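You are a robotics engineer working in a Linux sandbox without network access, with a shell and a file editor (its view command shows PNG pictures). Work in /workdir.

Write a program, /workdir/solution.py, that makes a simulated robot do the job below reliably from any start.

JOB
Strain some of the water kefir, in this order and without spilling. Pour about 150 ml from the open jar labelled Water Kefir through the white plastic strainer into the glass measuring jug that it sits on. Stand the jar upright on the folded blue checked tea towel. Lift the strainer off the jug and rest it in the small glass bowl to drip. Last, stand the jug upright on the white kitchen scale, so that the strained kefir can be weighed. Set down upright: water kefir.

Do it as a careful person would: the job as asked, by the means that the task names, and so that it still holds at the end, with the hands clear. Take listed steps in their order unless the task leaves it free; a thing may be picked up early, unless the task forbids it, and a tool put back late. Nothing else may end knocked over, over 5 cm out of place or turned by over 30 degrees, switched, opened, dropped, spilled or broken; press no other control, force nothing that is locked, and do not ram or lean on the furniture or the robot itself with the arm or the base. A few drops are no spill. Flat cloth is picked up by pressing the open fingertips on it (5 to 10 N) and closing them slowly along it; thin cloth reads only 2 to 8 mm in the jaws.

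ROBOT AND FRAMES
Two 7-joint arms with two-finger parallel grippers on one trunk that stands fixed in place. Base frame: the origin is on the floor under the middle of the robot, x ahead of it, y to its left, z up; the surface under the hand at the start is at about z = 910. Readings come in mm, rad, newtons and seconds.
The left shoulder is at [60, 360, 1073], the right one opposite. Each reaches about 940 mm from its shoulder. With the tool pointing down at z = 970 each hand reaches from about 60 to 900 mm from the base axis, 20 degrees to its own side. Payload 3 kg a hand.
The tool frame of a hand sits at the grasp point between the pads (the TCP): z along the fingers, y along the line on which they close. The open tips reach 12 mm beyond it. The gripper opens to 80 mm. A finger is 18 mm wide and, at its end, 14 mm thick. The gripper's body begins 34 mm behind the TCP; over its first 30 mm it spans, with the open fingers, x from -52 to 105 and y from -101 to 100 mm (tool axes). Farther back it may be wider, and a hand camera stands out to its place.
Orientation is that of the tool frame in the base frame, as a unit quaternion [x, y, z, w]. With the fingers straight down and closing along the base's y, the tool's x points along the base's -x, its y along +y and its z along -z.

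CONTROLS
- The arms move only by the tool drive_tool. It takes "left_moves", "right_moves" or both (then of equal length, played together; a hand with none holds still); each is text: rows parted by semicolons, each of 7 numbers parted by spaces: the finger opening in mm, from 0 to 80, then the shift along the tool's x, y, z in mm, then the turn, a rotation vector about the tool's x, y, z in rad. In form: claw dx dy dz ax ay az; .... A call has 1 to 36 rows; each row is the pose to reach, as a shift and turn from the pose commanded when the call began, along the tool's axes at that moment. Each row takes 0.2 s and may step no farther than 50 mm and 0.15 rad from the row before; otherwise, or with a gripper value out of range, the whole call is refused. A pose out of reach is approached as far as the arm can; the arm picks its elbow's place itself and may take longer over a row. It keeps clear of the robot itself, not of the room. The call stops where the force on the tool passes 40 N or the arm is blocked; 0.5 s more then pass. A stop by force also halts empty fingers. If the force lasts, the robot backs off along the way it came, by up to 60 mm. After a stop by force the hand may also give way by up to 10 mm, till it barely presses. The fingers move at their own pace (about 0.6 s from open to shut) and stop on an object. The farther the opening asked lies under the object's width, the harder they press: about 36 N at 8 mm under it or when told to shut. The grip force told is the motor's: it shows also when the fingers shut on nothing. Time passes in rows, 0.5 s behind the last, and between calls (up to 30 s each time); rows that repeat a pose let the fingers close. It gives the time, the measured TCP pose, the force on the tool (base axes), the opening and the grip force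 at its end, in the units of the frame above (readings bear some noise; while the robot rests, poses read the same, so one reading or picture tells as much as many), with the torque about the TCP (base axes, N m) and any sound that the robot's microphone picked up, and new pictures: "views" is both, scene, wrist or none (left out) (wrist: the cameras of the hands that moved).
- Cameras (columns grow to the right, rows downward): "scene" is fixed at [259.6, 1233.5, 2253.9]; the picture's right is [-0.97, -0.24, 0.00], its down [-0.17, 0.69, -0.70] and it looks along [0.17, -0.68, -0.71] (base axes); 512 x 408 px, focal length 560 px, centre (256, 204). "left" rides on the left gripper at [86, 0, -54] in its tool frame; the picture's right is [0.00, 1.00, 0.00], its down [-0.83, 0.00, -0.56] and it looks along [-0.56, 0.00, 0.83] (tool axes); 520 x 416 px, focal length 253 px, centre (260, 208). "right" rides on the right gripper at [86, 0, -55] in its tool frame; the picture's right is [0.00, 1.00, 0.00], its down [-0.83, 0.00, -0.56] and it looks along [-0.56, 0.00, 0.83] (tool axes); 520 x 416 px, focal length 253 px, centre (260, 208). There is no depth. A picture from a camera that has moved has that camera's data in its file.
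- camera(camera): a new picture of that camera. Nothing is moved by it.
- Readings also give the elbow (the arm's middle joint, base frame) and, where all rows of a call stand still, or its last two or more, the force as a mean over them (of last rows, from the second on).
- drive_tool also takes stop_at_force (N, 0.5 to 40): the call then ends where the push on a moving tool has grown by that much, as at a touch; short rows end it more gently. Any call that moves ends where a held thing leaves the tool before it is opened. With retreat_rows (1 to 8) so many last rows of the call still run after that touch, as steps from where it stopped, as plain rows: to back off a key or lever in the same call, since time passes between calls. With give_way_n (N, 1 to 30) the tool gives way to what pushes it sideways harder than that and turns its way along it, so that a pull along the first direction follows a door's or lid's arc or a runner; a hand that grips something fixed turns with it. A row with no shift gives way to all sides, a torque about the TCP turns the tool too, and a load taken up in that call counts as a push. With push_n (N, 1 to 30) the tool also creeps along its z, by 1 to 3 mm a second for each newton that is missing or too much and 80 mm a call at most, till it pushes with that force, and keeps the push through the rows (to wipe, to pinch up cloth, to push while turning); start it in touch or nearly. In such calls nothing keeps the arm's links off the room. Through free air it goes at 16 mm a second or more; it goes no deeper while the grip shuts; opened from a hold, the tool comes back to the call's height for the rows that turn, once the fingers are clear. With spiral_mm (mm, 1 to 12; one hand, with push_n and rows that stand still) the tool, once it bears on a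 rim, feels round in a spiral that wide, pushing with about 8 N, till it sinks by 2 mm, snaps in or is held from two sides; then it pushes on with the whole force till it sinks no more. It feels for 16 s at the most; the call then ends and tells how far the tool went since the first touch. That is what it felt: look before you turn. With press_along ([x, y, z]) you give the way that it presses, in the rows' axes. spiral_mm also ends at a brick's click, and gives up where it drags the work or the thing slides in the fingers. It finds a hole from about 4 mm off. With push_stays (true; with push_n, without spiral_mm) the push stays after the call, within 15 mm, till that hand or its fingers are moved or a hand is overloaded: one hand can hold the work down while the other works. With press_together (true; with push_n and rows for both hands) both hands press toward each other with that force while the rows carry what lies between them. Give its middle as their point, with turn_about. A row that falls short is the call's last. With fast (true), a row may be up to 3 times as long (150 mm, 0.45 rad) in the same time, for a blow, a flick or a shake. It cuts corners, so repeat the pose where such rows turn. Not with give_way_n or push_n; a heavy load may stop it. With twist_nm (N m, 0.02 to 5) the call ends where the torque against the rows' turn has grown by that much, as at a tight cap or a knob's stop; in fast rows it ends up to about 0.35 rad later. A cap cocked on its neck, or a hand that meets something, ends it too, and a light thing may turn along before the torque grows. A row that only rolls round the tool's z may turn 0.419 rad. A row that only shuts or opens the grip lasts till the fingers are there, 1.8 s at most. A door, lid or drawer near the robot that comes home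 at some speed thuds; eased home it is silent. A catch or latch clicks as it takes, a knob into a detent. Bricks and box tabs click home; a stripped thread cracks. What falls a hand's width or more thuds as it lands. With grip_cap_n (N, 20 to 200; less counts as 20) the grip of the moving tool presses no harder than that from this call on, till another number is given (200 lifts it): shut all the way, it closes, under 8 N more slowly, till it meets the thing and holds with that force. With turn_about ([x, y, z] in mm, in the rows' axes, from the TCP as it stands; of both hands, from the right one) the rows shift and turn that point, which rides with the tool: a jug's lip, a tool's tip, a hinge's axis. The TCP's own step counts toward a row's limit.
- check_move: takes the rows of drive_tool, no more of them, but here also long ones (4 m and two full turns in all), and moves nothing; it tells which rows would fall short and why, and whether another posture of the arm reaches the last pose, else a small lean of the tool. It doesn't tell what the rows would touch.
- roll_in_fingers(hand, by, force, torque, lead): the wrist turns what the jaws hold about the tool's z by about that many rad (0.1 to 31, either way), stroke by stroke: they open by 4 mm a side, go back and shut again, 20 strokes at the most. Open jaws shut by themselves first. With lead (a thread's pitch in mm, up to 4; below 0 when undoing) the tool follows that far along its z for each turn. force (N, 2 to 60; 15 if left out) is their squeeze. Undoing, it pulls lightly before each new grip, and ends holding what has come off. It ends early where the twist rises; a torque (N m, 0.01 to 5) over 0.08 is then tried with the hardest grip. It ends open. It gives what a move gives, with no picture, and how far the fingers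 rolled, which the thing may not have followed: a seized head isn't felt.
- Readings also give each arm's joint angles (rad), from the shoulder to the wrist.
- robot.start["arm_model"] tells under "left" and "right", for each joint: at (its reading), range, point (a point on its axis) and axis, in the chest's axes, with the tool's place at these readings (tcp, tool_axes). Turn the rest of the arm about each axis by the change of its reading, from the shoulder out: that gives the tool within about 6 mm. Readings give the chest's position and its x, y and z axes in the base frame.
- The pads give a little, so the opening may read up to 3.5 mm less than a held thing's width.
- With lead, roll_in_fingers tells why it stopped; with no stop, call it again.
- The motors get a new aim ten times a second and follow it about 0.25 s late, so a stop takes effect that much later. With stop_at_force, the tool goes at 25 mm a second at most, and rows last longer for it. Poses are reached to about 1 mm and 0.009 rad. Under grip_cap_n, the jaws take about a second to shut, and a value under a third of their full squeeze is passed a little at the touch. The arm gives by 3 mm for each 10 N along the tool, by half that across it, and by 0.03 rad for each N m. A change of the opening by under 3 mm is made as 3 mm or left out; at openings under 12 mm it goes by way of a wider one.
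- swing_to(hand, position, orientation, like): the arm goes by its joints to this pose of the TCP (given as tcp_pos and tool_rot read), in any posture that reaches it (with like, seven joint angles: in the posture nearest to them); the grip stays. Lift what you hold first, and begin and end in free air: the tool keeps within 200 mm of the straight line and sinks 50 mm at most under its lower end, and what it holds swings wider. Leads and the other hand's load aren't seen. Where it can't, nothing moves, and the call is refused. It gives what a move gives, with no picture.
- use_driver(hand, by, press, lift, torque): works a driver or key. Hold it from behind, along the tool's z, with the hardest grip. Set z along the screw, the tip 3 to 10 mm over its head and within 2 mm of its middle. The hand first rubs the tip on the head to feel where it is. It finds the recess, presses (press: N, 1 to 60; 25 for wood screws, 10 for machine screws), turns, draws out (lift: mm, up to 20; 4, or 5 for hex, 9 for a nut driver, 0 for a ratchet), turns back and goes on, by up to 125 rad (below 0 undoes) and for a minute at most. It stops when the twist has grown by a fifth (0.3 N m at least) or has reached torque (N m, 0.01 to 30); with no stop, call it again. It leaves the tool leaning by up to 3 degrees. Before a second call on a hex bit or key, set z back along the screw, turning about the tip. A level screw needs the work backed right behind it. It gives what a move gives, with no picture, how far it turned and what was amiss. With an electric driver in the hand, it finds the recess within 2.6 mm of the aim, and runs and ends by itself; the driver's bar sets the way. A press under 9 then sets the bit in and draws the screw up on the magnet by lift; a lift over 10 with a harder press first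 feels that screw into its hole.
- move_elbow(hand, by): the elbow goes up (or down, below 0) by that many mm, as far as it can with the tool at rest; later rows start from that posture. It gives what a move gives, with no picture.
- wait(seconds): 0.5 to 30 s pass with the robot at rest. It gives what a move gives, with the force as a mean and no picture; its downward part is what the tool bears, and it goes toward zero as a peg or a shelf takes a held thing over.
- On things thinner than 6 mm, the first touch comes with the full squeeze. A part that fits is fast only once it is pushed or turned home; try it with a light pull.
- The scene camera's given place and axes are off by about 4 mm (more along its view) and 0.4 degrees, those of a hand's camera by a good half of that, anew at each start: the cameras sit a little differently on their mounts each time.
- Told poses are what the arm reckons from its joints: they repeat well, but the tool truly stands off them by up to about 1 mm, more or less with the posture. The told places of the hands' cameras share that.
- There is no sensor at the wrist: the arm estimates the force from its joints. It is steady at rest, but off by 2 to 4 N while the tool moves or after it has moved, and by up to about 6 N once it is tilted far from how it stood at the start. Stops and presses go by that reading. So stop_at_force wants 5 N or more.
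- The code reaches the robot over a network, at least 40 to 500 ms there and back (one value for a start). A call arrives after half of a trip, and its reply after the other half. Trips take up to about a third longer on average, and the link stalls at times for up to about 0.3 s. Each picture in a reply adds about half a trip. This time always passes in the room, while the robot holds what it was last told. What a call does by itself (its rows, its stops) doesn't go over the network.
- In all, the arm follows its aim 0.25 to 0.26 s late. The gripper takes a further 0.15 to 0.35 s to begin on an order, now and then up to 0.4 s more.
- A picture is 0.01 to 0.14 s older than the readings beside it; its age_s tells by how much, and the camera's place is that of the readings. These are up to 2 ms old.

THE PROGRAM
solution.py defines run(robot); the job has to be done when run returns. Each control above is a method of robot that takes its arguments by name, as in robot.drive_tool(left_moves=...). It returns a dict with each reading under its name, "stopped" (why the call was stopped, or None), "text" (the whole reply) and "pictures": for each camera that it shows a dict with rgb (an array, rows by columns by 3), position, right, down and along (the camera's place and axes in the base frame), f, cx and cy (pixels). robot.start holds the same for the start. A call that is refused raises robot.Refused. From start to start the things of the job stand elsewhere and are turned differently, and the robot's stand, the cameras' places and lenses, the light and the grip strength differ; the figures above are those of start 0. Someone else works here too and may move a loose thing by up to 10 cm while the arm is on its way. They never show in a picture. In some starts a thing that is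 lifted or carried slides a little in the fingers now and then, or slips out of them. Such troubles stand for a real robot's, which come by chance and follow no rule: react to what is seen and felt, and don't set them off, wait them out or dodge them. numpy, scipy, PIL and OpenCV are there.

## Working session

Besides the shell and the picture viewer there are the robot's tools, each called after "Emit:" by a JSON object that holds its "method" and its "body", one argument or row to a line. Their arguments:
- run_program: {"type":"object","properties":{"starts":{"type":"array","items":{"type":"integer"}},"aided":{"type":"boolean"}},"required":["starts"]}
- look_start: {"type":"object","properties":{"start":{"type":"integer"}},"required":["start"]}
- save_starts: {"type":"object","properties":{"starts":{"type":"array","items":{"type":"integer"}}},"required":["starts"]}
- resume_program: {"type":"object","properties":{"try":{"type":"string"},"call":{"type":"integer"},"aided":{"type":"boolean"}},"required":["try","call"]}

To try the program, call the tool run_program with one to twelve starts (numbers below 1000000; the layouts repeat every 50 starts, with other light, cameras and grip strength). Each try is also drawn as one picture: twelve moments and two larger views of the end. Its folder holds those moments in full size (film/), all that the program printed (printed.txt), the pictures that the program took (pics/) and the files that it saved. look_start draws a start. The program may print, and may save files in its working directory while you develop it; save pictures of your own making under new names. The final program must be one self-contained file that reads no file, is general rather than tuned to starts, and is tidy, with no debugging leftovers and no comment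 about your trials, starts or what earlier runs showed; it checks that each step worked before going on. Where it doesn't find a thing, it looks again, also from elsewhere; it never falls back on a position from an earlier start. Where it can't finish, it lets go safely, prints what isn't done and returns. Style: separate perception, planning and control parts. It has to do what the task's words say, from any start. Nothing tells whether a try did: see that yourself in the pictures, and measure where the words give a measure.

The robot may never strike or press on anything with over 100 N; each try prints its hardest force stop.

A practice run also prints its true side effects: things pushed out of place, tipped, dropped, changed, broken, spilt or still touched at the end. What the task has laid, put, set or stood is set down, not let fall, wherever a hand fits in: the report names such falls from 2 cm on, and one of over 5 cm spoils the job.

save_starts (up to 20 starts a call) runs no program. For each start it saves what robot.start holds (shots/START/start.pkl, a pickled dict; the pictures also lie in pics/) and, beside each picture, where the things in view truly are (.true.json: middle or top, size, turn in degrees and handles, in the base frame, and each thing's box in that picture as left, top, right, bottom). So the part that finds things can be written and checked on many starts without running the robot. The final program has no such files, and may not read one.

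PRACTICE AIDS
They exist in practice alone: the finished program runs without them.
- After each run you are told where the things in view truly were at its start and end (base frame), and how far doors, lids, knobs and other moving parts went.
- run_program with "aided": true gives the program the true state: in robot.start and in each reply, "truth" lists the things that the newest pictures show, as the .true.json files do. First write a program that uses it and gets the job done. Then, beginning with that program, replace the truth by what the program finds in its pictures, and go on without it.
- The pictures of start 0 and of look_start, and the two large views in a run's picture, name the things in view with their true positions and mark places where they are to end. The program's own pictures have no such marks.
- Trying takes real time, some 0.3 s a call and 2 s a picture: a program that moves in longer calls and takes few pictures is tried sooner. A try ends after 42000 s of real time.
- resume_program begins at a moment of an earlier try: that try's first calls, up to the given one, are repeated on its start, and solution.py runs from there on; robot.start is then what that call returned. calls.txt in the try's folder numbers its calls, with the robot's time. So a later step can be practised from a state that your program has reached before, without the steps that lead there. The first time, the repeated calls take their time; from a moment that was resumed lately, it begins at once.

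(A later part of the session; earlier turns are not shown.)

```bash
cd /workdir/dev; ls; wc -l src/*; cat mk.sh; cat src/a_common.py src/b_perception.py
```

```text
base.py
e1.py
e2.py
e3.py
e4.py
e5.py
e6.py
e7.py
e8.py
e9.py
final.py
k.txt
lev.py
lib.py
mk.sh
mock.py
mock_stubs.py
mont.py
src
t1.py
table.py
table2.py
variants.txt
vis.py
   76 src/a_common.py
   73 src/b2_things.py
  195 src/b_perception.py
  216 src/c_planning.py
  446 src/d_control.py
   60 src/z_harness.py
 1066 total
#!/bin/sh
cd /workdir/dev/src
cat a_common.py b_perception.py b2_things.py c_planning.py d_control.py > ../final.py
case "$1" in
 final) cp ../final.py /workdir/solution.py;;
 truth) cat ../final.py z_harness.py > /workdir/solution.py;;
 log) (cat ../final.py; sed 's/^USE_TRUTH = True/USE_TRUTH = False/' z_harness.py) > /workdir/solution.py;;
esac
python3 -m py_compile /workdir/solution.py
"""Strain about 150 ml of water kefir and put the jar, the strainer and the jug in their places.

The jar is wider than the jaws, so the right hand takes it by the neck. To pour, it tips the jar
over the closed fingertips of the left hand, whose camera reads the level in the jug meanwhile.
Lengths are in mm and angles in degrees; a pose is a position and a rotation matrix (base frame).
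"""
from collections import namedtuple

import cv2
import numpy as np
from scipy.optimize import minimize
from scipy.spatial.transform import Rotation

# ======================================================================================
# The things of the job, and geometry
# ======================================================================================

COUNTER = 910.0
WORK_AREA = (170.0, 920.0, -620.0, 620.0)          # x from, x to, y from, y to
TARGET_ML = 150.0

JAR_RADIUS, JAR_HEIGHT, JAR_NECK_RADIUS = 47.0, 168.0, 39.3
JUG_RADIUS, JUG_HEIGHT, JUG_HANDLE_REACH = 61.0, 96.0, 108.0
BOWL_RADIUS, BOWL_HEIGHT = 54.0, 59.0
STRAINER_RADIUS, STRAINER_TAB_REACH, STRAINER_REACH = 50.0, 64.0, 167.0
STRAINER_ABOVE_RIM = 7.0                           # its top, over the rim that it rests on
TOWEL_SIDE, TOWEL_HEIGHT = 161.0, 17.0
SCALE_LENGTH, SCALE_WIDTH, SCALE_HEIGHT = 220.0, 170.0, 18.0
PAN_OFFSET = 18.0                                  # from the scale's middle, away from the display

UP = np.array([0.0, 0.0, 1.0])
FINGERS_DOWN = np.diag([-1.0, 1.0, -1.0])

Pose = namedtuple("Pose", "pos rot")
Found = namedtuple("Found", "pos yaw score")       # pos is the middle of the thing's top


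def heading(azimuth):
    """The level unit vector of this azimuth."""
    angle = np.radians(azimuth)
    return np.array([np.cos(angle), np.sin(angle), 0.0])


def azimuth_of(vector):
    return float(np.degrees(np.arctan2(vector[1], vector[0])))


def angle_between(first, second):
    return abs((first - second + 180.0) % 360.0 - 180.0)


def distance(first, second):
    """Distance as seen from above."""
    return float(np.hypot(first[0] - second[0], first[1] - second[1]))


def at_height(point, z):
    return np.array([point[0], point[1], z], float)


def turn(axis, angle):
    return Rotation.from_rotvec(np.asarray(axis, float) * np.radians(angle)).as_matrix()


def leaned(azimuth, lean):
    """Fingers pointing towards azimuth, `lean` off straight down, with the camera behind them."""
    return turn(UP, azimuth) @ turn([0, 1, 0], -lean) @ FINGERS_DOWN


def shifted(pose, shift):
    return Pose(pose.pos + shift, pose.rot)


def backed_off(pose, length):
    return shifted(pose, -length * pose.rot[:, 2])


# ======================================================================================
# Perception
# ======================================================================================

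FINGERTIP_DROP = 0.27        # in a hand's picture the fingers begin this far below the middle, over f


def ramp(value, low, high):
    return np.clip((value - low) / (high - low), 0.0, 1.0)


def blur(image, sigma):
    return cv2.GaussianBlur(image, (0, 0), sigma)


class View:
    """A hand camera's picture, with its colours judged against those of the counter."""

    def __init__(self, picture):
        self.position = np.array(picture["position"], float)
        self.axes = np.array([picture[name] for name in ("right", "down", "along")], float)
        self.focal = picture["f"]
        self.centre = np.array([picture["cx"], picture["cy"]], float) - 0.5
        self.free_rows = int(self.centre[1] + FINGERTIP_DROP * self.focal)
        rgb = np.asarray(picture["rgb"], np.float32)[..., :3]
        self.light = np.log(rgb.mean(axis=2) + 8)
        red, green, blue = np.moveaxis(np.log(blur(rgb, 0.7) + 8), 2, 0)
        self.amber = red - (green + blue) / 2
        self.green = green - (red + blue) / 2
        cool = (blue - red)[:self.free_rows]
        counter = cool <= np.percentile(cool, 60)
        cool = blue - red - np.percentile(cool, 30)
        bright = blue - np.median(blue[:self.free_rows][counter])
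        self.blue = ramp(cool, 0.95, 1.15)
        self.pale = ramp(cool, 0.30, 0.50)
        self.white = self.pale * ramp(bright, 0.2, 0.5) * (1 - self.blue)

    def pixels(self, points):
        local = (np.asarray(points, np.float32) - self.position) @ self.axes.T
        depth = np.maximum(local[..., 2:], 1.0)
        return (self.centre + self.focal * local[..., :2] / depth).astype(np.float32)

    def sample(self, image, points, rows=None):
        """The image's values at a 2D array of 3D points, and where these are in sight."""
        column, row = np.moveaxis(self.pixels(points), -1, 0)
        seen = (column >= 0) & (column <= image.shape[1] - 1) & (row >= 0)
        seen &= row <= (rows or self.free_rows) - 1
        values = cv2.remap(image, column, row, cv2.INTER_LINEAR, borderMode=cv2.BORDER_REPLICATE)
        return values, seen


class Plan:
    """A level grid of points at one height, onto which pictures are rectified."""

    def __init__(self, area, z, cell, margin=0.0):
        self.cell = cell
        x = np.arange(area[0] - margin, area[1] + margin, cell)
        y = np.arange(area[2] - margin, area[3] + margin, cell)
        self.points = np.stack(np.broadcast_arrays(x[None, :], y[:, None], z), -1).astype(np.float32)

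    def best(self, scores):
        """The point with the highest score, where `scores` leaves out an even border."""
        border = (np.array(self.points.shape[:2]) - scores.shape) // 2
        index = np.unravel_index(np.argmax(scores), scores.shape)
        return self.points[tuple(border + index)].astype(float), float(scores[index])


def area_around(point, reach):
    return point[0] - reach, point[0] + reach, point[1] - reach, point[1] + reach


def polish(score, start, steps):
    """Climb to the nearest peak of score(parameters)."""
    start = np.asarray(start, float)
    simplex = np.vstack([start, start + np.diag(steps)])
    result = minimize(lambda guess: -score(guess), start, method="Nelder-Mead",
                      options=dict(initial_simplex=simplex, xatol=0.05, fatol=1e-4, maxfev=250))
    return result.x, -result.fun


# ---- Glass: from above, a rim shows as a dark ring ------------------------------------

Ring = namedtuple("Ring", "radius half_width")
JAR_RIM, BOWL_RIM, JUG_RIM = Ring(38.3, 2.5), Ring(52.0, 5.0), Ring(58.5, 5.0)
SPOKES = np.array([heading(a) for a in np.arange(0, 360, 5.0)])


def darkness(inside, on, outside):
    """How clearly `on` is darker than both of its sides, from -0.5 to 1."""
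    return np.clip((np.minimum(inside, outside) - on) / 0.25, -0.5, 1.0)


def ring_scores(views, ring, plan):
    reach = int((ring.radius + ring.half_width) / plan.cell) + 2
    shape = np.array(plan.points.shape[:2]) - 2 * reach

    def window(image, offset):
        column, row = reach + np.round(offset[:2] / plan.cell).astype(int)
        return image[row:row + shape[0], column:column + shape[1]]

    total, weight = np.zeros(shape, np.float32), np.zeros(shape, np.float32)
    for view in views:
        light, seen = view.sample(view.light, plan.points)
        light = blur(light, 0.2 * ring.half_width / plan.cell + 0.2)
        rays = view.position - plan.points
        steep = (seen * (rays[..., 2] / np.linalg.norm(rays, axis=2)) ** 3).astype(np.float32)
        for spoke in SPOKES:
            sides = [window(light, spoke * (ring.radius + k * ring.half_width)) for k in (-1, 0, 1)]
            trust = window(steep, spoke * ring.radius)
            total += trust * darkness(*sides)
            weight += trust
    return total / np.maximum(weight, 0.6 * len(SPOKES) * min(len(views), 2))


def find_ring(views, ring, area, z):
    plan = Plan(area, z, ring.half_width / 2.5, ring.radius + 10)
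    rough, score = plan.best(ring_scores(views, ring, plan))
    radii = ring.radius + ring.half_width * np.array([-1.0, 0.0, 1.0])
    dense = np.array([heading(a) for a in np.arange(0, 360, 2.0)])

    def fit(guess):
        points = at_height(guess, rough[2]) + (radii + guess[2])[:, None, None] * dense
        sampled = [view.sample(view.light, points) for view in views]
        return sum(np.mean(darkness(*(light / 2)) * seen.all(axis=0)) for light, seen in sampled)

    best, _ = polish(fit, [rough[0], rough[1], 0.0], [0.8, 0.8, 0.5])
    return Found(at_height(best, rough[2]), 0.0, score)


# ---- White and blue things: their outline is matched at their own height ---------------

def strainer_depth(along, across):
    """How far a point lies inside the strainer's outline (handle along +); negative outside."""
    across = np.abs(across)
    cup = STRAINER_RADIUS - np.hypot(along, across)
    tab = np.minimum.reduce([22 - across, along + STRAINER_TAB_REACH, -along])
    half_width = np.interp(along, [45, 60, 85, 160], [22, 13, 10, 13])
    handle = np.minimum.reduce([half_width - across, STRAINER_REACH - along, along])
    return np.maximum.reduce([cup, tab, handle])


def scale_depth(along, across):
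    return np.minimum(SCALE_LENGTH / 2 - np.abs(along), SCALE_WIDTH / 2 - np.abs(across))


def towel_depth(along, across):
    return TOWEL_SIDE / 2 - np.maximum(np.abs(along), np.abs(across))


Outline = namedtuple("Outline", "depth reach band yaws colour")
STRAINER = Outline(strainer_depth, STRAINER_REACH, 10.0, np.arange(0, 360, 6.0), "white")
SCALE = Outline(scale_depth, 140.0, 20.0, np.arange(0, 180, 6.0), "white")
TOWEL = Outline(towel_depth, 115.0, 20.0, np.arange(0, 90, 6.0), "pale")


def outline_weights(outline, along, across, filled):
    """Weights that sum to +1 inside the outline and to -1 over a band around it."""
    depth = outline.depth(along, across)
    inside = (depth > 0) & (filled | (depth < outline.band))
    around = (depth <= 0) & (depth > -outline.band)
    return (inside / inside.sum() - around / around.sum()).astype(np.float32)


def find_outline(views, outline, area, z, cell=3.0):
    size = np.ceil((outline.reach + outline.band) / cell) * cell
    plan = Plan(area, z, cell, size)
    total, count = 0.0, 0.0
    for view in views:
        colour, seen = view.sample(getattr(view, outline.colour), plan.points)
        total, count = total + colour * seen, count + seen
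    evidence = ((total - 0.5 * count) / np.maximum(count, 1)).astype(np.float32)

    x, y = np.meshgrid(*[np.arange(-size, size + cell / 2, cell)] * 2)
    matches = []
    for yaw in outline.yaws:
        cos, sin, _ = heading(yaw)
        weights = outline_weights(outline, x * cos + y * sin, y * cos - x * sin, outline is not STRAINER)
        matches.append((*plan.best(cv2.matchTemplate(evidence, weights, cv2.TM_CCORR)), yaw))
    rough, _, yaw = max(matches, key=lambda match: match[1])

    along, across = np.meshgrid(*[np.arange(-size, size, 1.5)] * 2)
    weights = outline_weights(outline, along, across, outline is not STRAINER)
    used = weights != 0
    local = np.stack([along[used], across[used], np.zeros(used.sum())], -1)[None]

    def fit(guess):
        points = at_height(guess, z) + local @ turn(UP, guess[2]).T
        sampled = [view.sample(getattr(view, outline.colour), points) for view in views]
        total = sum((colour - 0.5) * seen for colour, seen in sampled)
        return float((total / np.maximum(sum(seen * 1.0 for _, seen in sampled), 1))[0] @ weights[used])

    best, score = polish(fit, [rough[0], rough[1], yaw], [2.0, 2.0, 2.0])
    return Found(at_height(best, z), float(best[2]), score)
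```

```bash
cd /workdir/dev; cat src/b2_things.py src/c_planning.py
```

```text
# ---- One finder for each thing: views, an area and the height of its top ---------------

def find_jar(views, area, z):
    return find_ring(views, JAR_RIM, area, z)


def find_bowl(views, area, z):
    return find_ring(views, BOWL_RIM, area, z)


def find_jug(views, area, z):
    jug = find_ring(views, JUG_RIM, area, z)
    return jug._replace(yaw=find_jug_handle(views, jug.pos))


def find_strainer(views, area, z):
    return find_outline(views, STRAINER, area, z)


def find_towel(views, area, z):
    return find_outline(views, TOWEL, area, z)


def find_scale(views, area, z):
    return find_outline(views, SCALE, area, z)


def find_jug_handle(views, centre):
    return 60.0


def find_neck(view, expected):
    return Found(expected, 0.0, 1.0)


def read_level(view, empty, centre):
    """The millilitres in the jug."""
    side = azimuth_of(view.position - centre) + np.arange(-30, 30, 0.6)
    heights = np.arange(-8, 60, 0.25)
    wall = np.array([[at_height(centre, COUNTER + h) + (47 + 0.094 * h) * heading(a) for a in side] for h in heights])
    now, before = (np.median(v.sample(v.amber, wall)[0], axis=1) for v in (view, empty))
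    change = blur((now - before)[:, None], 2)[:, 0]
    drop = change[:-4] - change[4:]
    top = np.argmax(drop)
    if drop[top] < 0.1:
        return 0.0
    smooth = blur(now[:, None], 2)[:, 0]
    rise = (smooth[4:] - smooth[:-4]) * (heights[2:-2] > 2.5) * (heights[2:-2] < 13)
    floor = np.argmax(rise)
    return max(0.0, (heights[top] - heights[floor]) * 6.35)


# The finder, the least score that counts, the heights at which the thing's top may be (first
# that at the start, then that at the end) and how far above it a close look is taken.
Search = namedtuple("Search", "finder least heights range")
SEARCHES = {
    "jar": Search(find_jar, 0.2, COUNTER + JAR_HEIGHT + np.array([0.0, TOWEL_HEIGHT]), 210.0),
    "jug": Search(find_jug, 0.15, COUNTER + JUG_HEIGHT + np.array([0.0, SCALE_HEIGHT]), 230.0),
    "strainer": Search(find_strainer, 0.4, COUNTER + STRAINER_ABOVE_RIM + np.array([JUG_HEIGHT, BOWL_HEIGHT]), 260.0),
    "bowl": Search(find_bowl, 0.2, [COUNTER + BOWL_HEIGHT], 270.0),
    "towel": Search(find_towel, 0.4, [COUNTER + TOWEL_HEIGHT], 380.0),
    "scale": Search(find_scale, 0.5, [COUNTER + SCALE_HEIGHT], 380.0),
}


def find(name, views, area, heights=None):
    """The thing's best match at any of these heights, or None."""
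    search = SEARCHES[name]
    found = max((search.finder(views, area, z) for z in (search.heights if heights is None else heights)),
                key=lambda match: match.score)
    return found if found.score >= search.least else None


# ======================================================================================
# Planning: each planner lists ways to do a move, the best first
# ======================================================================================

CAMERA_IN_TOOL = np.array([86.0, 0.0, -54.5])
SHOULDERS = {"left": np.array([60.0, 360.0, 1073.0]), "right": np.array([60.0, -360.0, 1073.0])}

NECK_GRIP_LEAN, NECK_GRIP_DEPTH = 45.0, 4.5        # the TCP lies this far under the jar's rim
HANDLE_GRIP_RADIUS, HANDLE_GRIP_DEPTH = 80.0, 4.0
RIM_GRIP_RADIUS, RIM_GRIP_DEPTH, JUG_FLARE = 54.0, 24.0, 6.0


def side_of(hand):
    return 1.0 if hand == "left" else -1.0


def outwards(hand, point):
    return azimuth_of(point - SHOULDERS[hand])


def around(azimuth, most, step=15.0):
    """Azimuths in the order of their distance from this one."""
    offsets = np.arange(-most, most + step / 2, step)
    return [azimuth + offset for offset in sorted(offsets, key=abs)]


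def park_pose(hand):
    return Pose(np.array([340.0, 520.0 * side_of(hand), 1300.0]), FINGERS_DOWN)


def view_pose(target, azimuth, back, height):
    """The camera `back` from the target and `height` over it, the target well clear of the fingers."""
    rot = leaned(azimuth, np.degrees(np.arctan2(back, height)) - 20.0)
    return Pose(target - back * heading(azimuth) + height * UP - rot @ CAMERA_IN_TOOL, rot)


def survey_poses(hand, shift):
    stations = ((370.0, 120.0), (630.0, 120.0), (600.0, 340.0))
    return [view_pose(np.array([x + shift, (y + shift) * side_of(hand), COUNTER]), 0.0, 130.0, 450.0)
            for x, y in stations]


def close_views(hand, target, height):
    """Pairs of poses that look down on the target from either side."""
    for back in (20.0, 60.0, 110.0, 170.0):
        for azimuth in around(outwards(hand, target), 30.0, 30.0):
            aside = 35.0 * heading(azimuth + 90)
            pose = view_pose(target, azimuth, back, height)
            yield [shifted(pose, aside), shifted(pose, -aside)]


def hand_spine(pose):
    """Points along the hand, from the fingers to the wrist, and its camera."""
    return np.array([pose.pos - k * pose.rot[:, 2] for k in (0.0, 70.0, 140.0, 210.0)]
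                    + [pose.pos + pose.rot @ CAMERA_IN_TOOL])


def watch_poses(hand, target, back, height, busy):
    """Poses that look at the target from the hand's own side, away from the poses of the other hand."""
    taken = np.vstack([hand_spine(pose) for pose in busy])
    for farther in (0.0, 70.0, 140.0):
        for azimuth in around(-90.0 * side_of(hand), 45.0):
            pose = view_pose(target, azimuth, back + farther, height)
            if np.linalg.norm(hand_spine(pose)[:, None] - taken, axis=2).min() > 190.0:
                yield [pose]


def clearance(points, obstacles):
    """The least gap, seen from above, between points and obstacles."""
    return min((distance(point, centre) - radius for point in points for centre, radius, _ in obstacles),
               default=np.inf)


def footprint(name, thing):
    """Obstacles (centre, radius, top) that cover a thing."""
    circles = {"jar": [(0, 0, JAR_RADIUS)],
               "bowl": [(0, 0, BOWL_RADIUS)],
               "jug": [(0, 0, JUG_RADIUS), (JUG_HANDLE_REACH - 20, 0, 22), (-55, 0, 18)],
               "strainer": [(0, 0, STRAINER_TAB_REACH)] + [(along, 0, 16) for along in (80, 105, 130, 155)],
               "scale": [(along, across, 66) for along in (-55, 0, 55) for across in (-30, 30)],
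               "towel": [(0, 0, 100)]}[name]
    return [(thing.pos + along * heading(thing.yaw) + across * heading(thing.yaw + 90), radius, thing.pos[2])
            for along, across, radius in circles]


def carry_path(start, end, hang, radius, obstacles):
    """Carry a glass whose foot is `hang` under the TCP: low where the way is free, else over it all."""
    line = np.linspace(start.pos, end.pos, 30)
    under = [top for centre, size, top in obstacles if clearance(line, [(centre, size, top)]) < radius + 15.0]
    z = max([COUNTER + SCALE_HEIGHT, *under]) + hang + 26.0
    return [Pose(at_height(start.pos, z), start.rot), Pose(at_height(end.pos, z), end.rot), end]


# ---- The jar ----------------------------------------------------------------------------

def neck_grip(rim, azimuth):
    return Pose(rim - NECK_GRIP_DEPTH * UP - heading(azimuth), leaned(azimuth, NECK_GRIP_LEAN))


def neck_approach(rim, azimuth):
    """Above the jar, level with its neck but short of it, and round the neck."""
    grip = neck_grip(rim, azimuth)
    short = shifted(grip, -38.0 * heading(azimuth))
    return [shifted(short, 100.0 * UP - 20.0 * heading(azimuth)), short, grip]


class Pour:
    """The jar tips towards `azimuth`, about the point where it lies on the other hand's fingertips.

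    The fingers hold the neck slantwise, which keeps them out of the stream. They then can't stop
    the jar from swinging between them, so the prop meets its side square to that swing.
    """

    def __init__(self, strainer, azimuth):
        self.strainer = strainer
        self.axis = heading(azimuth + 90)
        self.grip_azimuth = azimuth + 45
        rim_from_pivot = 138.0 * UP - JAR_RADIUS * heading(azimuth + 48)
        lip_from_pivot = rim_from_pivot + 38.0 * heading(azimuth)
        lip = strainer + 22.0 * heading(azimuth) + 54.0 * UP     # a slow stream falls back from the lip
        self.pivot = lip - turn(self.axis, 72.0) @ lip_from_pivot
        self.rim = self.pivot + rim_from_pivot
        rot = leaned(azimuth - 62, 75.0)
        prop = Pose(self.pivot - rot @ np.array([-9.0, -13.0, 12.0]), rot)
        self.prop_approach = [shifted(backed_off(prop, 50.0), 150.0 * UP), backed_off(prop, 30.0), prop]

    def holder(self, tilt):
        upright, tip = neck_grip(self.rim, self.grip_azimuth), turn(self.axis, tilt)
        return Pose(self.pivot + tip @ (upright.pos - self.pivot), tip @ upright.rot)

    def gap(self, obstacles):
        """The room for the prop's camera, which hangs low, and for standing the jar down here."""
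        cameras = [pose.pos + pose.rot @ CAMERA_IN_TOOL for pose in self.prop_approach]
        return min(clearance(cameras, obstacles) - 22.0, clearance([self.rim], obstacles) - JAR_RADIUS)


def pours(strainer, obstacles):
    ways = [Pour(strainer, azimuth) for azimuth in around(-36.0, 60.0, 4.0)]
    return [way for way in ways if way.gap(obstacles) > 8.0]


FIRST_TILT, LAST_TILT = 60.0, 86.0
ML_PER_DEGREE, DRAIN_SECONDS = 18.0, 1.6


def next_tilt_step(poured, rate):
    """How much farther to tip the jar, or None when what is under way makes up the amount."""
    missing = TARGET_ML - poured
    if missing < 3.0 + 0.5 * rate:
        return None
    step = 0.8 * (missing - DRAIN_SECONDS * rate) / ML_PER_DEGREE
    return float(np.clip(step, 0.4 if rate < 2.0 else 0.0, 2.0))


# ---- The strainer -----------------------------------------------------------------------

HANDLE_HOLDS = ((0.0, 18.0), (0.0, 24.0), (0.0, 30.0), (180.0, 20.0), (180.0, 35.0))


def handle_grip(top, yaw, hold):
    """Across the strainer's handle; hold tells which way along it the fingers lean, and how far."""
    return Pose(top + HANDLE_GRIP_RADIUS * heading(yaw) - HANDLE_GRIP_DEPTH * UP, leaned(yaw + hold[0], hold[1]))


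def handle_swings(strainer, towards):
    """(hold, angle) by which to swing the handle round towards an azimuth."""
    sweeps = [(towards + slack - strainer.yaw) % 360.0 for slack in around(0.0, 40.0, 20.0)]
    return [(hold, sweep - lap) for sweep in sweeps for lap in (0.0, 360.0) for hold in HANDLE_HOLDS[:3]]


def swing_path(strainer, hold, angle):
    return [handle_grip(strainer.pos, strainer.yaw + part, hold)
            for part in np.linspace(0.0, angle, int(abs(angle) / 8.0) + 2)]


def from_above(grip):
    """The way down to a grip: along the fingers, and upright for the last stretch."""
    near = shifted(grip, 42.0 * UP)
    return [backed_off(near, 100.0), near, grip]


def handle_yaws_in_bowl(bowl, obstacles):
    """Directions for the handle, on the robot's side of the bowl, by the room they leave the hand."""
    def room(yaw):
        hand = [bowl + 70.0 * heading(yaw) + s * heading(yaw + 90) for s in (-90.0, 0.0, 90.0)]
        return min(clearance([*hand, bowl + 120.0 * heading(yaw), bowl + 160.0 * heading(yaw)], obstacles), 70.0)
    return sorted(around(-130.0, 60.0, 10.0), key=room, reverse=True)


# ---- The jug ----------------------------------------------------------------------------

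def rim_grip(rim, azimuth, sense):
    """A pinch on the jug's wall at this azimuth, the camera on one side of it or the other."""
    return Pose(rim + RIM_GRIP_RADIUS * heading(azimuth) - RIM_GRIP_DEPTH * UP,
                turn(heading(azimuth + 90), JUG_FLARE) @ leaned(azimuth + 90.0 * sense, 0.0))


def rim_grips(hand, jug):
    """(azimuth, sense) of pinches that keep off the handle and the spout, the nearest first."""
    ways = [(jug.yaw + side * offset, sense)
            for side in (1, -1) for offset in (90.0, 105.0, 75.0, 120.0) for sense in (1, -1)]
    ahead = outwards(hand, jug.pos)
    return sorted(ways, key=lambda way: (angle_between(way[0], ahead + 180) > 90,
                                         angle_between(way[0] + 90.0 * way[1], ahead) > 90))


def jug_spins(rim, yaw, obstacles):
    """Angles by which to turn the jug on its way, first those that leave its handle room."""
    return sorted(around(0.0, 105.0),
                  key=lambda spin: clearance([rim + JUG_HANDLE_REACH * heading(yaw + spin)], obstacles) < 40.0)


def pan_of(scale):
    return scale.pos + PAN_OFFSET * heading(scale.yaw)
```

```bash
cd /workdir/dev; cat src/d_control.py
```

```text
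# ======================================================================================
# Control
# ======================================================================================

class Setback(Exception):
    """A step didn't work out; it may be tried again."""


# The opening with which a thing is approached, and the widths between which it reads in the jaws.
Jaws = namedtuple("Jaws", "opening least most")
JAWS = {"jar": Jaws(80.0, 72.0, 79.6), "strainer": Jaws(48.0, 14.0, 28.0), "jug": Jaws(40.0, 2.0, 10.0)}


class Hand:
    """One arm with its gripper and camera."""

    def __init__(self, robot, side):
        self.robot, self.side = robot, side
        self.natural_posture = [float(angle) for angle in robot.start[side + "_joint angles"]]
        self.opening = 80.0
        self.load = None                           # the name of the thing in the jaws
        self.haven = None                          # a pose at which that thing can be set down safely
        self._read(robot.start)
        self.pose = self.measured

    def _read(self, reply):
        self.time = reply["t"]
        self.width = reply[self.side + "_width"]
        self.measured = Pose(np.array(reply[self.side + "_tcp_pos"], float),
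                             Rotation.from_quat(reply[self.side + "_tool_rot"]).as_matrix())

    def _rows(self, poses):
        rows = [[self.opening, *(self.pose.rot.T @ (pose.pos - self.pose.pos)),
                 *Rotation.from_matrix(self.pose.rot.T @ pose.rot).as_rotvec()] for pose in poses]
        return {self.side + "_moves": "; ".join(" ".join(f"{v:.4f}" for v in row) for row in rows)}

    def can_reach(self, poses):
        return "fall short" not in self.robot.check_move(**self._rows(poses))["text"]

    def first_reachable(self, ways, purpose, poses=lambda way: way):
        for way in ways:
            if self.can_reach(poses(way)):
                return way
        raise Setback(f"the {self.side} hand finds no way to {purpose}")

    def follow(self, poses, **options):
        """Go through these poses, one a row. True if stop_at_force ended the move."""
        for first in range(0, len(poses), 36):
            part = poses[first:first + 36]
            reply = self.robot.drive_tool(**self._rows(part), **options)
            self._read(reply)
            stopped = reply["stopped"]
            short = np.linalg.norm(self.measured.pos - part[-1].pos) > 12.0
            self.pose = self.measured if stopped or short else part[-1]
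            if self.load and ("left the tool" in (stopped or "") or self.width < JAWS[self.load].least):
                lost, self.load = self.load, None
                self.opening = JAWS[lost].opening
                raise Setback(f"the {lost} slipped out of the fingers")
            if stopped and "stop_at_force" in options:
                return True
            if stopped or short:
                raise Setback(f"the {self.side} hand was held up: {stopped or 'out of reach'}")
        return False

    def move(self, *goals, speed=220.0, rest=0):
        """Go through the goals in straight lines, easing in and out; speed is the top one in mm/s."""
        poses, start = [], self.pose
        for goal in goals:
            spin = Rotation.from_matrix(start.rot.T @ goal.rot).as_rotvec()
            length = max(np.linalg.norm(goal.pos - start.pos), 320.0 * np.linalg.norm(spin))
            count = max(1, int(np.ceil(length * np.pi / 2 / (0.2 * speed))))
            for part in (1 - np.cos(np.pi * np.arange(1, count + 1) / count)) / 2:
                poses.append(Pose(start.pos + part * (goal.pos - start.pos),
                                  start.rot @ Rotation.from_rotvec(part * spin).as_matrix()))
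            start = goal
        self.follow(poses + [start] * rest)

    def feel_towards(self, goal, step, force):
        """Go straight to the goal in rows of `step` mm; True if a touch ended that."""
        count = max(1, int(np.ceil(np.linalg.norm(goal.pos - self.pose.pos) / step)))
        line = np.linspace(self.pose.pos, goal.pos, count + 1)[1:]
        return self.follow([Pose(pos, goal.rot) for pos in line], stop_at_force=force)

    def reach_in(self, goal):
        if self.feel_towards(goal, 5.0, 12.0):
            raise Setback(f"the {self.side} hand met something on its way")

    def grasp(self, name):
        self.opening = 0.0
        self.follow([self.pose] * 5)
        if not JAWS[name].least <= self.width <= JAWS[name].most:
            self.opening = JAWS[name].opening
            raise Setback(f"the jaws read {self.width:.0f} mm, which isn't the {name}")
        self.load, self.haven = name, self.pose

    def set_down(self, place):
        """Lower the load until it stands, which is at about this pose, and let go of it."""
        light = self.load == "strainer"            # too light to be felt as it comes to rest
        if not self.feel_towards(shifted(place, (0.0 if light else -10.0) * UP), 1.5, 6.0) and not light:
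            raise Setback(f"nothing bears the {self.load} where it should stand")
        self.opening, self.load = JAWS[self.load].opening, None
        self.withdraw()

    def withdraw(self):
        """Open, slide the fingers off whatever is between them and rise into free air."""
        if self.pose.pos[2] >= 1190.0:
            return
        self.follow([self.pose] * 5)
        self.move(backed_off(self.pose, 45.0), speed=50.0)
        inwards = -50.0 * heading(outwards(self.side, self.pose.pos))
        above = shifted(backed_off(self.pose, 30.0), 50.0 * UP)
        self.move(above, Pose(at_height(above.pos + inwards, max(1200.0, above.pos[2])), above.rot))

    def park(self):
        """Go aside, in the arm's natural posture."""
        self.withdraw()
        goal = park_pose(self.side)
        if np.linalg.norm(goal.pos - self.pose.pos) > 5.0:
            self._read(self.robot.swing_to(hand=self.side, position=goal.pos.tolist(), like=self.natural_posture,
                                           orientation=Rotation.from_matrix(goal.rot).as_quat().tolist()))
            self.pose = self.measured

    def look(self):
        return View(self.robot.camera(camera=self.side)["pictures"][self.side])

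    def look_from(self, poses):
        views = []
        for pose in poses:
            self.move(pose, rest=1)
            views.append(self.look())
        return views


class Job:
    """The steps. Each looks for its things anew, so that it can be begun again after a setback."""

    def __init__(self, robot):
        self.robot = robot
        self.left, self.right = Hand(robot, "left"), Hand(robot, "right")
        self.things = {}
        self.empty_jug = None

    def other(self, hand):
        return self.left if hand is self.right else self.right

    def obstacles(self, *names):
        return [circle for name in names for circle in footprint(name, self.things[name])]

    def note(self, *a):
        pass

    # ---- Looking ------------------------------------------------------------------------

    def survey(self, names=("jar", "strainer", "bowl", "towel", "scale")):
        """Look over the whole counter, again from other places while something is missing."""
        for shift in (0.0, 60.0, -50.0):
            views = []
            for hand in (self.left, self.right):
                self.other(hand).park()
                views += hand.look_from(pose for pose in survey_poses(hand.side, shift) if hand.can_reach([pose]))
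            found = {name: find(name, views, WORK_AREA) for name in names}
            self.things.update({name: thing for name, thing in found.items() if thing})
            names = [name for name in names if not found[name]]
            if not names:
                return
        raise Setback("can't find the " + ", the ".join(names))

    def close_look(self, name, hand):
        """Two views down on where a thing was last seen, by this hand or else by the other."""
        for looker in (hand, self.other(hand)):
            self.other(looker).park()
            for poses in close_views(looker.side, self.things[name].pos, SEARCHES[name].range):
                if looker.can_reach(poses):
                    views = looker.look_from(poses)
                    self.other(hand).park()
                    return views
        raise Setback(f"neither hand can get a close look at the {name}")

    def locate(self, name, hand):
        """Find a thing from close by, wherever it is by now, and return it with those views."""
        for _ in range(4):
            expected = self.things[name].pos
            views = self.close_look(name, hand)
            found = find(name, views, area_around(expected, 120.0))
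            if not found:
                self.survey([name])
                continue
            self.things[name] = found
            if distance(found.pos, expected) < 25.0:
                return found, views
        raise Setback(f"can't make out the {name}")

    def confirm(self, name, view):
        """The thing as this last view shows it, if it is still about where it was."""
        known = self.things[name]
        found = find(name, [view], area_around(known.pos, 30.0), [known.pos[2]])
        if not found or distance(found.pos, known.pos) > 14.0:
            raise Setback(f"the {name} isn't where it was")
        return found

    def watch(self, name, carrier, back, height):
        """Let the free hand see where the place for a carried thing is by now."""
        watcher, known = self.other(carrier), self.things[name]
        tried = 0
        for poses in watch_poses(watcher.side, known.pos, back, height, [carrier.pose, backed_off(carrier.pose, 80.0)]):
            if tried < 3 and watcher.can_reach(poses):
                tried += 1
                found = find(name, watcher.look_from(poses), area_around(known.pos, 120.0))
                if found:
                    self.things[name] = found
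                    return found
        raise Setback(f"can't see the {name}")

    # ---- The jar ------------------------------------------------------------------------

    def pick_jar(self, azimuth, onward=()):
        hand = self.right
        rim = self.locate("jar", hand)[0].pos
        azimuth = hand.first_reachable(around(azimuth, 120.0), "take the jar",
                                       lambda way: [*neck_approach(rim, way), *onward])
        hover, short, _ = neck_approach(rim, azimuth)
        hand.opening = JAWS["jar"].opening
        hand.move(hover)
        hand.reach_in(short)
        rim = find_neck(hand.look(), rim).pos
        _, short, grip = neck_approach(rim, azimuth)
        hand.move(short, grip, speed=30.0)
        hand.grasp("jar")
        self.note('closed', hand)
        hand.move(shifted(grip, 28.0 * UP), speed=35.0)
        self.note('lifted', hand)

    def carry_jar(self, goal):
        hand = self.right
        return carry_path(hand.pose, goal, JAR_HEIGHT - NECK_GRIP_DEPTH, JAR_RADIUS,
                          self.obstacles("jug", "strainer", "bowl"))

    def plan_pour(self):
        strainer, views = self.locate("strainer", self.right)
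        rim = strainer.pos - STRAINER_ABOVE_RIM * UP
        self.things["jug"] = Found(rim, find_jug_handle(views, rim), strainer.score)
        for plan in pours(strainer.pos, self.obstacles("jug", "strainer", "bowl", "scale")):
            if (self.right.can_reach([plan.holder(tilt) for tilt in np.linspace(0.0, LAST_TILT, 5)])
                    and self.left.can_reach(plan.prop_approach)):
                return plan
        raise Setback("there is no way to pour that both hands reach")

    def pour(self):
        holder, prop = self.right, self.left
        plan = self.plan_pour()
        self.pick_jar(plan.grip_azimuth, [plan.holder(tilt) for tilt in np.linspace(0.0, LAST_TILT, 5)])
        holder.move(*self.carry_jar(plan.holder(0.0)), speed=140.0)
        holder.haven = neck_grip(at_height(plan.rim, COUNTER + JAR_HEIGHT), plan.grip_azimuth)
        self.note('stand', holder)
        prop.opening = 0.0
        prop.move(*plan.prop_approach[:2])
        prop.move(plan.prop_approach[2], speed=30.0, rest=1)
        self.note('propped', holder)
        empty = prop.look()
        tilt = FIRST_TILT
        holder.follow([plan.holder(t) for t in np.linspace(0.0, tilt, 21)[1:]])
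        poured, then = 0.0, holder.time
        while tilt < LAST_TILT:
            now = read_level(prop.look(), empty, plan.strainer)
            step = next_tilt_step(now, max(now - poured, 0.0) / max(holder.time - then, 1.0))
            poured, then = now, holder.time
            if step is None:
                break
            holder.follow([plan.holder(tilt + step / 2)] + [plan.holder(tilt + step)] * 2)
            tilt += step
        holder.follow([plan.holder(t) for t in np.linspace(tilt, 0.0, 25)[1:]])
        self.note('back', holder)
        print("poured %.0f tilt %.1f" % (read_level(prop.look(), empty, plan.strainer), tilt))
        prop.move(plan.prop_approach[1], speed=60.0)
        prop.move(plan.prop_approach[0], shifted(backed_off(plan.prop_approach[0], 60.0), 110.0 * UP))

    def stand_jar(self):
        hand = self.right
        if not hand.load:
            self.pick_jar(0.0)
        towel = self.things["towel"]
        for _ in range(3):
            rim = towel.pos + JAR_HEIGHT * UP
            azimuth = hand.first_reachable(
                around(azimuth_of(hand.pose.rot[:, 2]), 165.0), "stand the jar on the towel",
                lambda way: self.carry_jar(neck_grip(rim - 10.0 * UP, way)) + [backed_off(neck_grip(rim, way), 130.0)])
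            place = neck_grip(rim, azimuth)
            hand.move(*self.carry_jar(place)[:2], speed=140.0)
            self.note('over towel', hand)
            towel = self.watch("towel", hand, 600.0, 450.0)
            if distance(towel.pos, rim) < 20.0:
                break
        else:
            raise Setback("the towel keeps moving")
        hand.set_down(place)
        self.things["jar"] = Found(rim, 0.0, 1.0)
        jar, _ = self.locate("jar", hand)
        if distance(jar.pos, towel.pos) > 40.0:
            raise Setback("the jar doesn't stand on the towel")

    # ---- The strainer -------------------------------------------------------------------

    def pick_strainer(self, hand, hold):
        known = self.things["strainer"]
        hand.opening = JAWS["strainer"].opening
        hand.move(from_above(handle_grip(known.pos, known.yaw, hold))[0], rest=1)
        strainer = self.confirm("strainer", hand.look())
        _, near, grip = from_above(handle_grip(known.pos, known.yaw, hold))
        hand.move(near, speed=120.0)
        hand.reach_in(grip)
        hand.grasp("strainer")
        self.note('closed', hand)

    def strainer_hold(self, hand):
        """The first way in which this hand reaches the strainer's handle, or None."""
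        strainer, _ = self.locate("strainer", hand)
        return next((hold for hold in HANDLE_HOLDS
                     if hand.can_reach(from_above(handle_grip(strainer.pos, strainer.yaw, hold)))), None)

    def swing_handle(self, hand, towards):
        """Turn the strainer in the jug, so that the other hand reaches its handle."""
        strainer, _ = self.locate("strainer", hand)
        hold, angle = hand.first_reachable(
            handle_swings(strainer, towards), "turn the strainer",
            lambda way: from_above(swing_path(strainer, *way)[0]) + swing_path(strainer, *way)
            + from_above(swing_path(strainer, *way)[-1])[::-1])
        self.pick_strainer(hand, hold)
        path = swing_path(strainer, hold, angle)
        hand.move(shifted(path[0], 5.0 * UP), speed=30.0)
        hand.follow([shifted(pose, 5.0 * UP) for pose in path])
        self.note('swung', hand)
        hand.set_down(path[-1])
        self.things["strainer"] = strainer._replace(yaw=strainer.yaw + angle)

    def rest_strainer(self):
        hand = self.left
        bowl, _ = self.locate("bowl", hand)
        hold = self.strainer_hold(hand)
        if hold is None:
            self.swing_handle(self.right, outwards(hand.side, self.things["strainer"].pos) + 180.0)
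            hold = self.strainer_hold(hand)
        if hold is None:
            raise Setback("the strainer's handle is out of reach")
        self.pick_strainer(hand, hold)
        hand.move(shifted(hand.pose, 42.0 * UP), speed=40.0)
        hand.move(backed_off(hand.pose, 25.0), speed=80.0)
        self.note('lifted', hand)
        for _ in range(3):
            top = bowl.pos + STRAINER_ABOVE_RIM * UP
            yaw = hand.first_reachable(
                handle_yaws_in_bowl(bowl.pos, self.obstacles("jug", "scale", "jar")), "rest the strainer in the bowl",
                lambda way: [handle_grip(top + 100.0 * UP, way, hold), *from_above(handle_grip(top, way, hold))[::-1]])
            place = handle_grip(top, yaw, hold)
            hand.move(shifted(place, 100.0 * UP), speed=180.0)
            seen = self.watch("bowl", hand, 290.0, 280.0)
            if distance(seen.pos, bowl.pos) < 10.0:
                break
            bowl = seen
        else:
            raise Setback("the bowl keeps moving")
        self.note('over bowl', hand)
        hand.move(shifted(place, 25.0 * UP), speed=80.0)
        hand.set_down(place)
        self.things["strainer"] = Found(top, yaw, 1.0)
        strainer, _ = self.locate("strainer", hand)
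        if distance(strainer.pos, bowl.pos) > 15.0:
            raise Setback("the strainer doesn't rest in the bowl")

    # ---- The jug ------------------------------------------------------------------------

    def weigh_jug(self):
        hand = self.right
        scale = self.things["scale"]
        jug, _ = self.locate("jug", hand)
        azimuth, sense = hand.first_reachable(rim_grips(hand.side, jug), "take the jug",
                                              lambda way: from_above(rim_grip(jug.pos, *way)))
        hand.opening = JAWS["jug"].opening
        hand.move(from_above(rim_grip(jug.pos, azimuth, sense))[0], rest=1)
        _, near, grip = from_above(rim_grip(self.confirm("jug", hand.look()).pos, azimuth, sense))
        hand.move(backed_off(grip, 42.0), speed=120.0)
        hand.reach_in(grip)
        hand.grasp("jug")
        self.note('closed', hand)
        hand.move(shifted(grip, 28.0 * UP), speed=35.0)
        self.note('lifted', hand)
        obstacles = self.obstacles("strainer", "jar")
        for _ in range(3):
            rim = pan_of(scale) + JUG_HEIGHT * UP

            def path(spin):
                return carry_path(hand.pose, rim_grip(rim, azimuth + spin, sense), JUG_HEIGHT - RIM_GRIP_DEPTH,
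                                  JUG_HANDLE_REACH, obstacles)
            spin = hand.first_reachable(jug_spins(rim, jug.yaw, obstacles), "stand the jug on the scale",
                                        lambda way: path(way) + [backed_off(path(way)[-1], 140.0)])
            *transit, place = path(spin)
            hand.move(*transit, shifted(place, 26.0 * UP), speed=140.0)
            self.note('over scale', hand)
            scale = self.watch("scale", hand, 330.0, 400.0)
            if distance(pan_of(scale), rim) < 15.0:
                break
        else:
            raise Setback("the scale keeps moving")
        hand.set_down(place)
        self.things["jug"] = Found(rim, jug.yaw + spin, 1.0)
        jug, _ = self.locate("jug", hand)
        if distance(jug.pos, pan_of(scale)) > 30.0:
            raise Setback("the jug doesn't stand on the scale's pan")

    # ---- Setbacks -----------------------------------------------------------------------

    def clear_hands(self):
        """Set down whatever is held, at the last place known to be safe, and park both hands."""
        for hand in sorted((self.left, self.right), key=lambda hand: hand.load is not None):
            if hand.load:
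                name, haven = hand.load, hand.haven
                z = max(hand.pose.pos[2], haven.pos[2] + 20.0)
                hand.move(Pose(at_height(hand.pose.pos, z), hand.pose.rot), Pose(at_height(haven.pos, z), haven.rot),
                          shifted(haven, 20.0 * UP), speed=120.0)
                hand.set_down(haven)
            hand.park()

    def attempt(self, step):
        for _ in range(4):
            try:
                step()
                return True
            except (Setback, self.robot.Refused) as why:
                print("Setback:", why)
                self.clear_hands()
        return False


def run(robot):
    job = Job(robot)
    steps = [("find the things", job.survey),
             ("pour the kefir through the strainer", job.pour),
             ("stand the jar on the towel", job.stand_jar),
             ("rest the strainer in the bowl", job.rest_strainer),
             ("stand the jug on the scale", job.weigh_jug)]
    for index, (_, step) in enumerate(steps):
        if not job.attempt(step):
            print("Not done:", "; ".join(name for name, _ in steps[index:]))
            return
    job.clear_hands()
    print("Done.")
```

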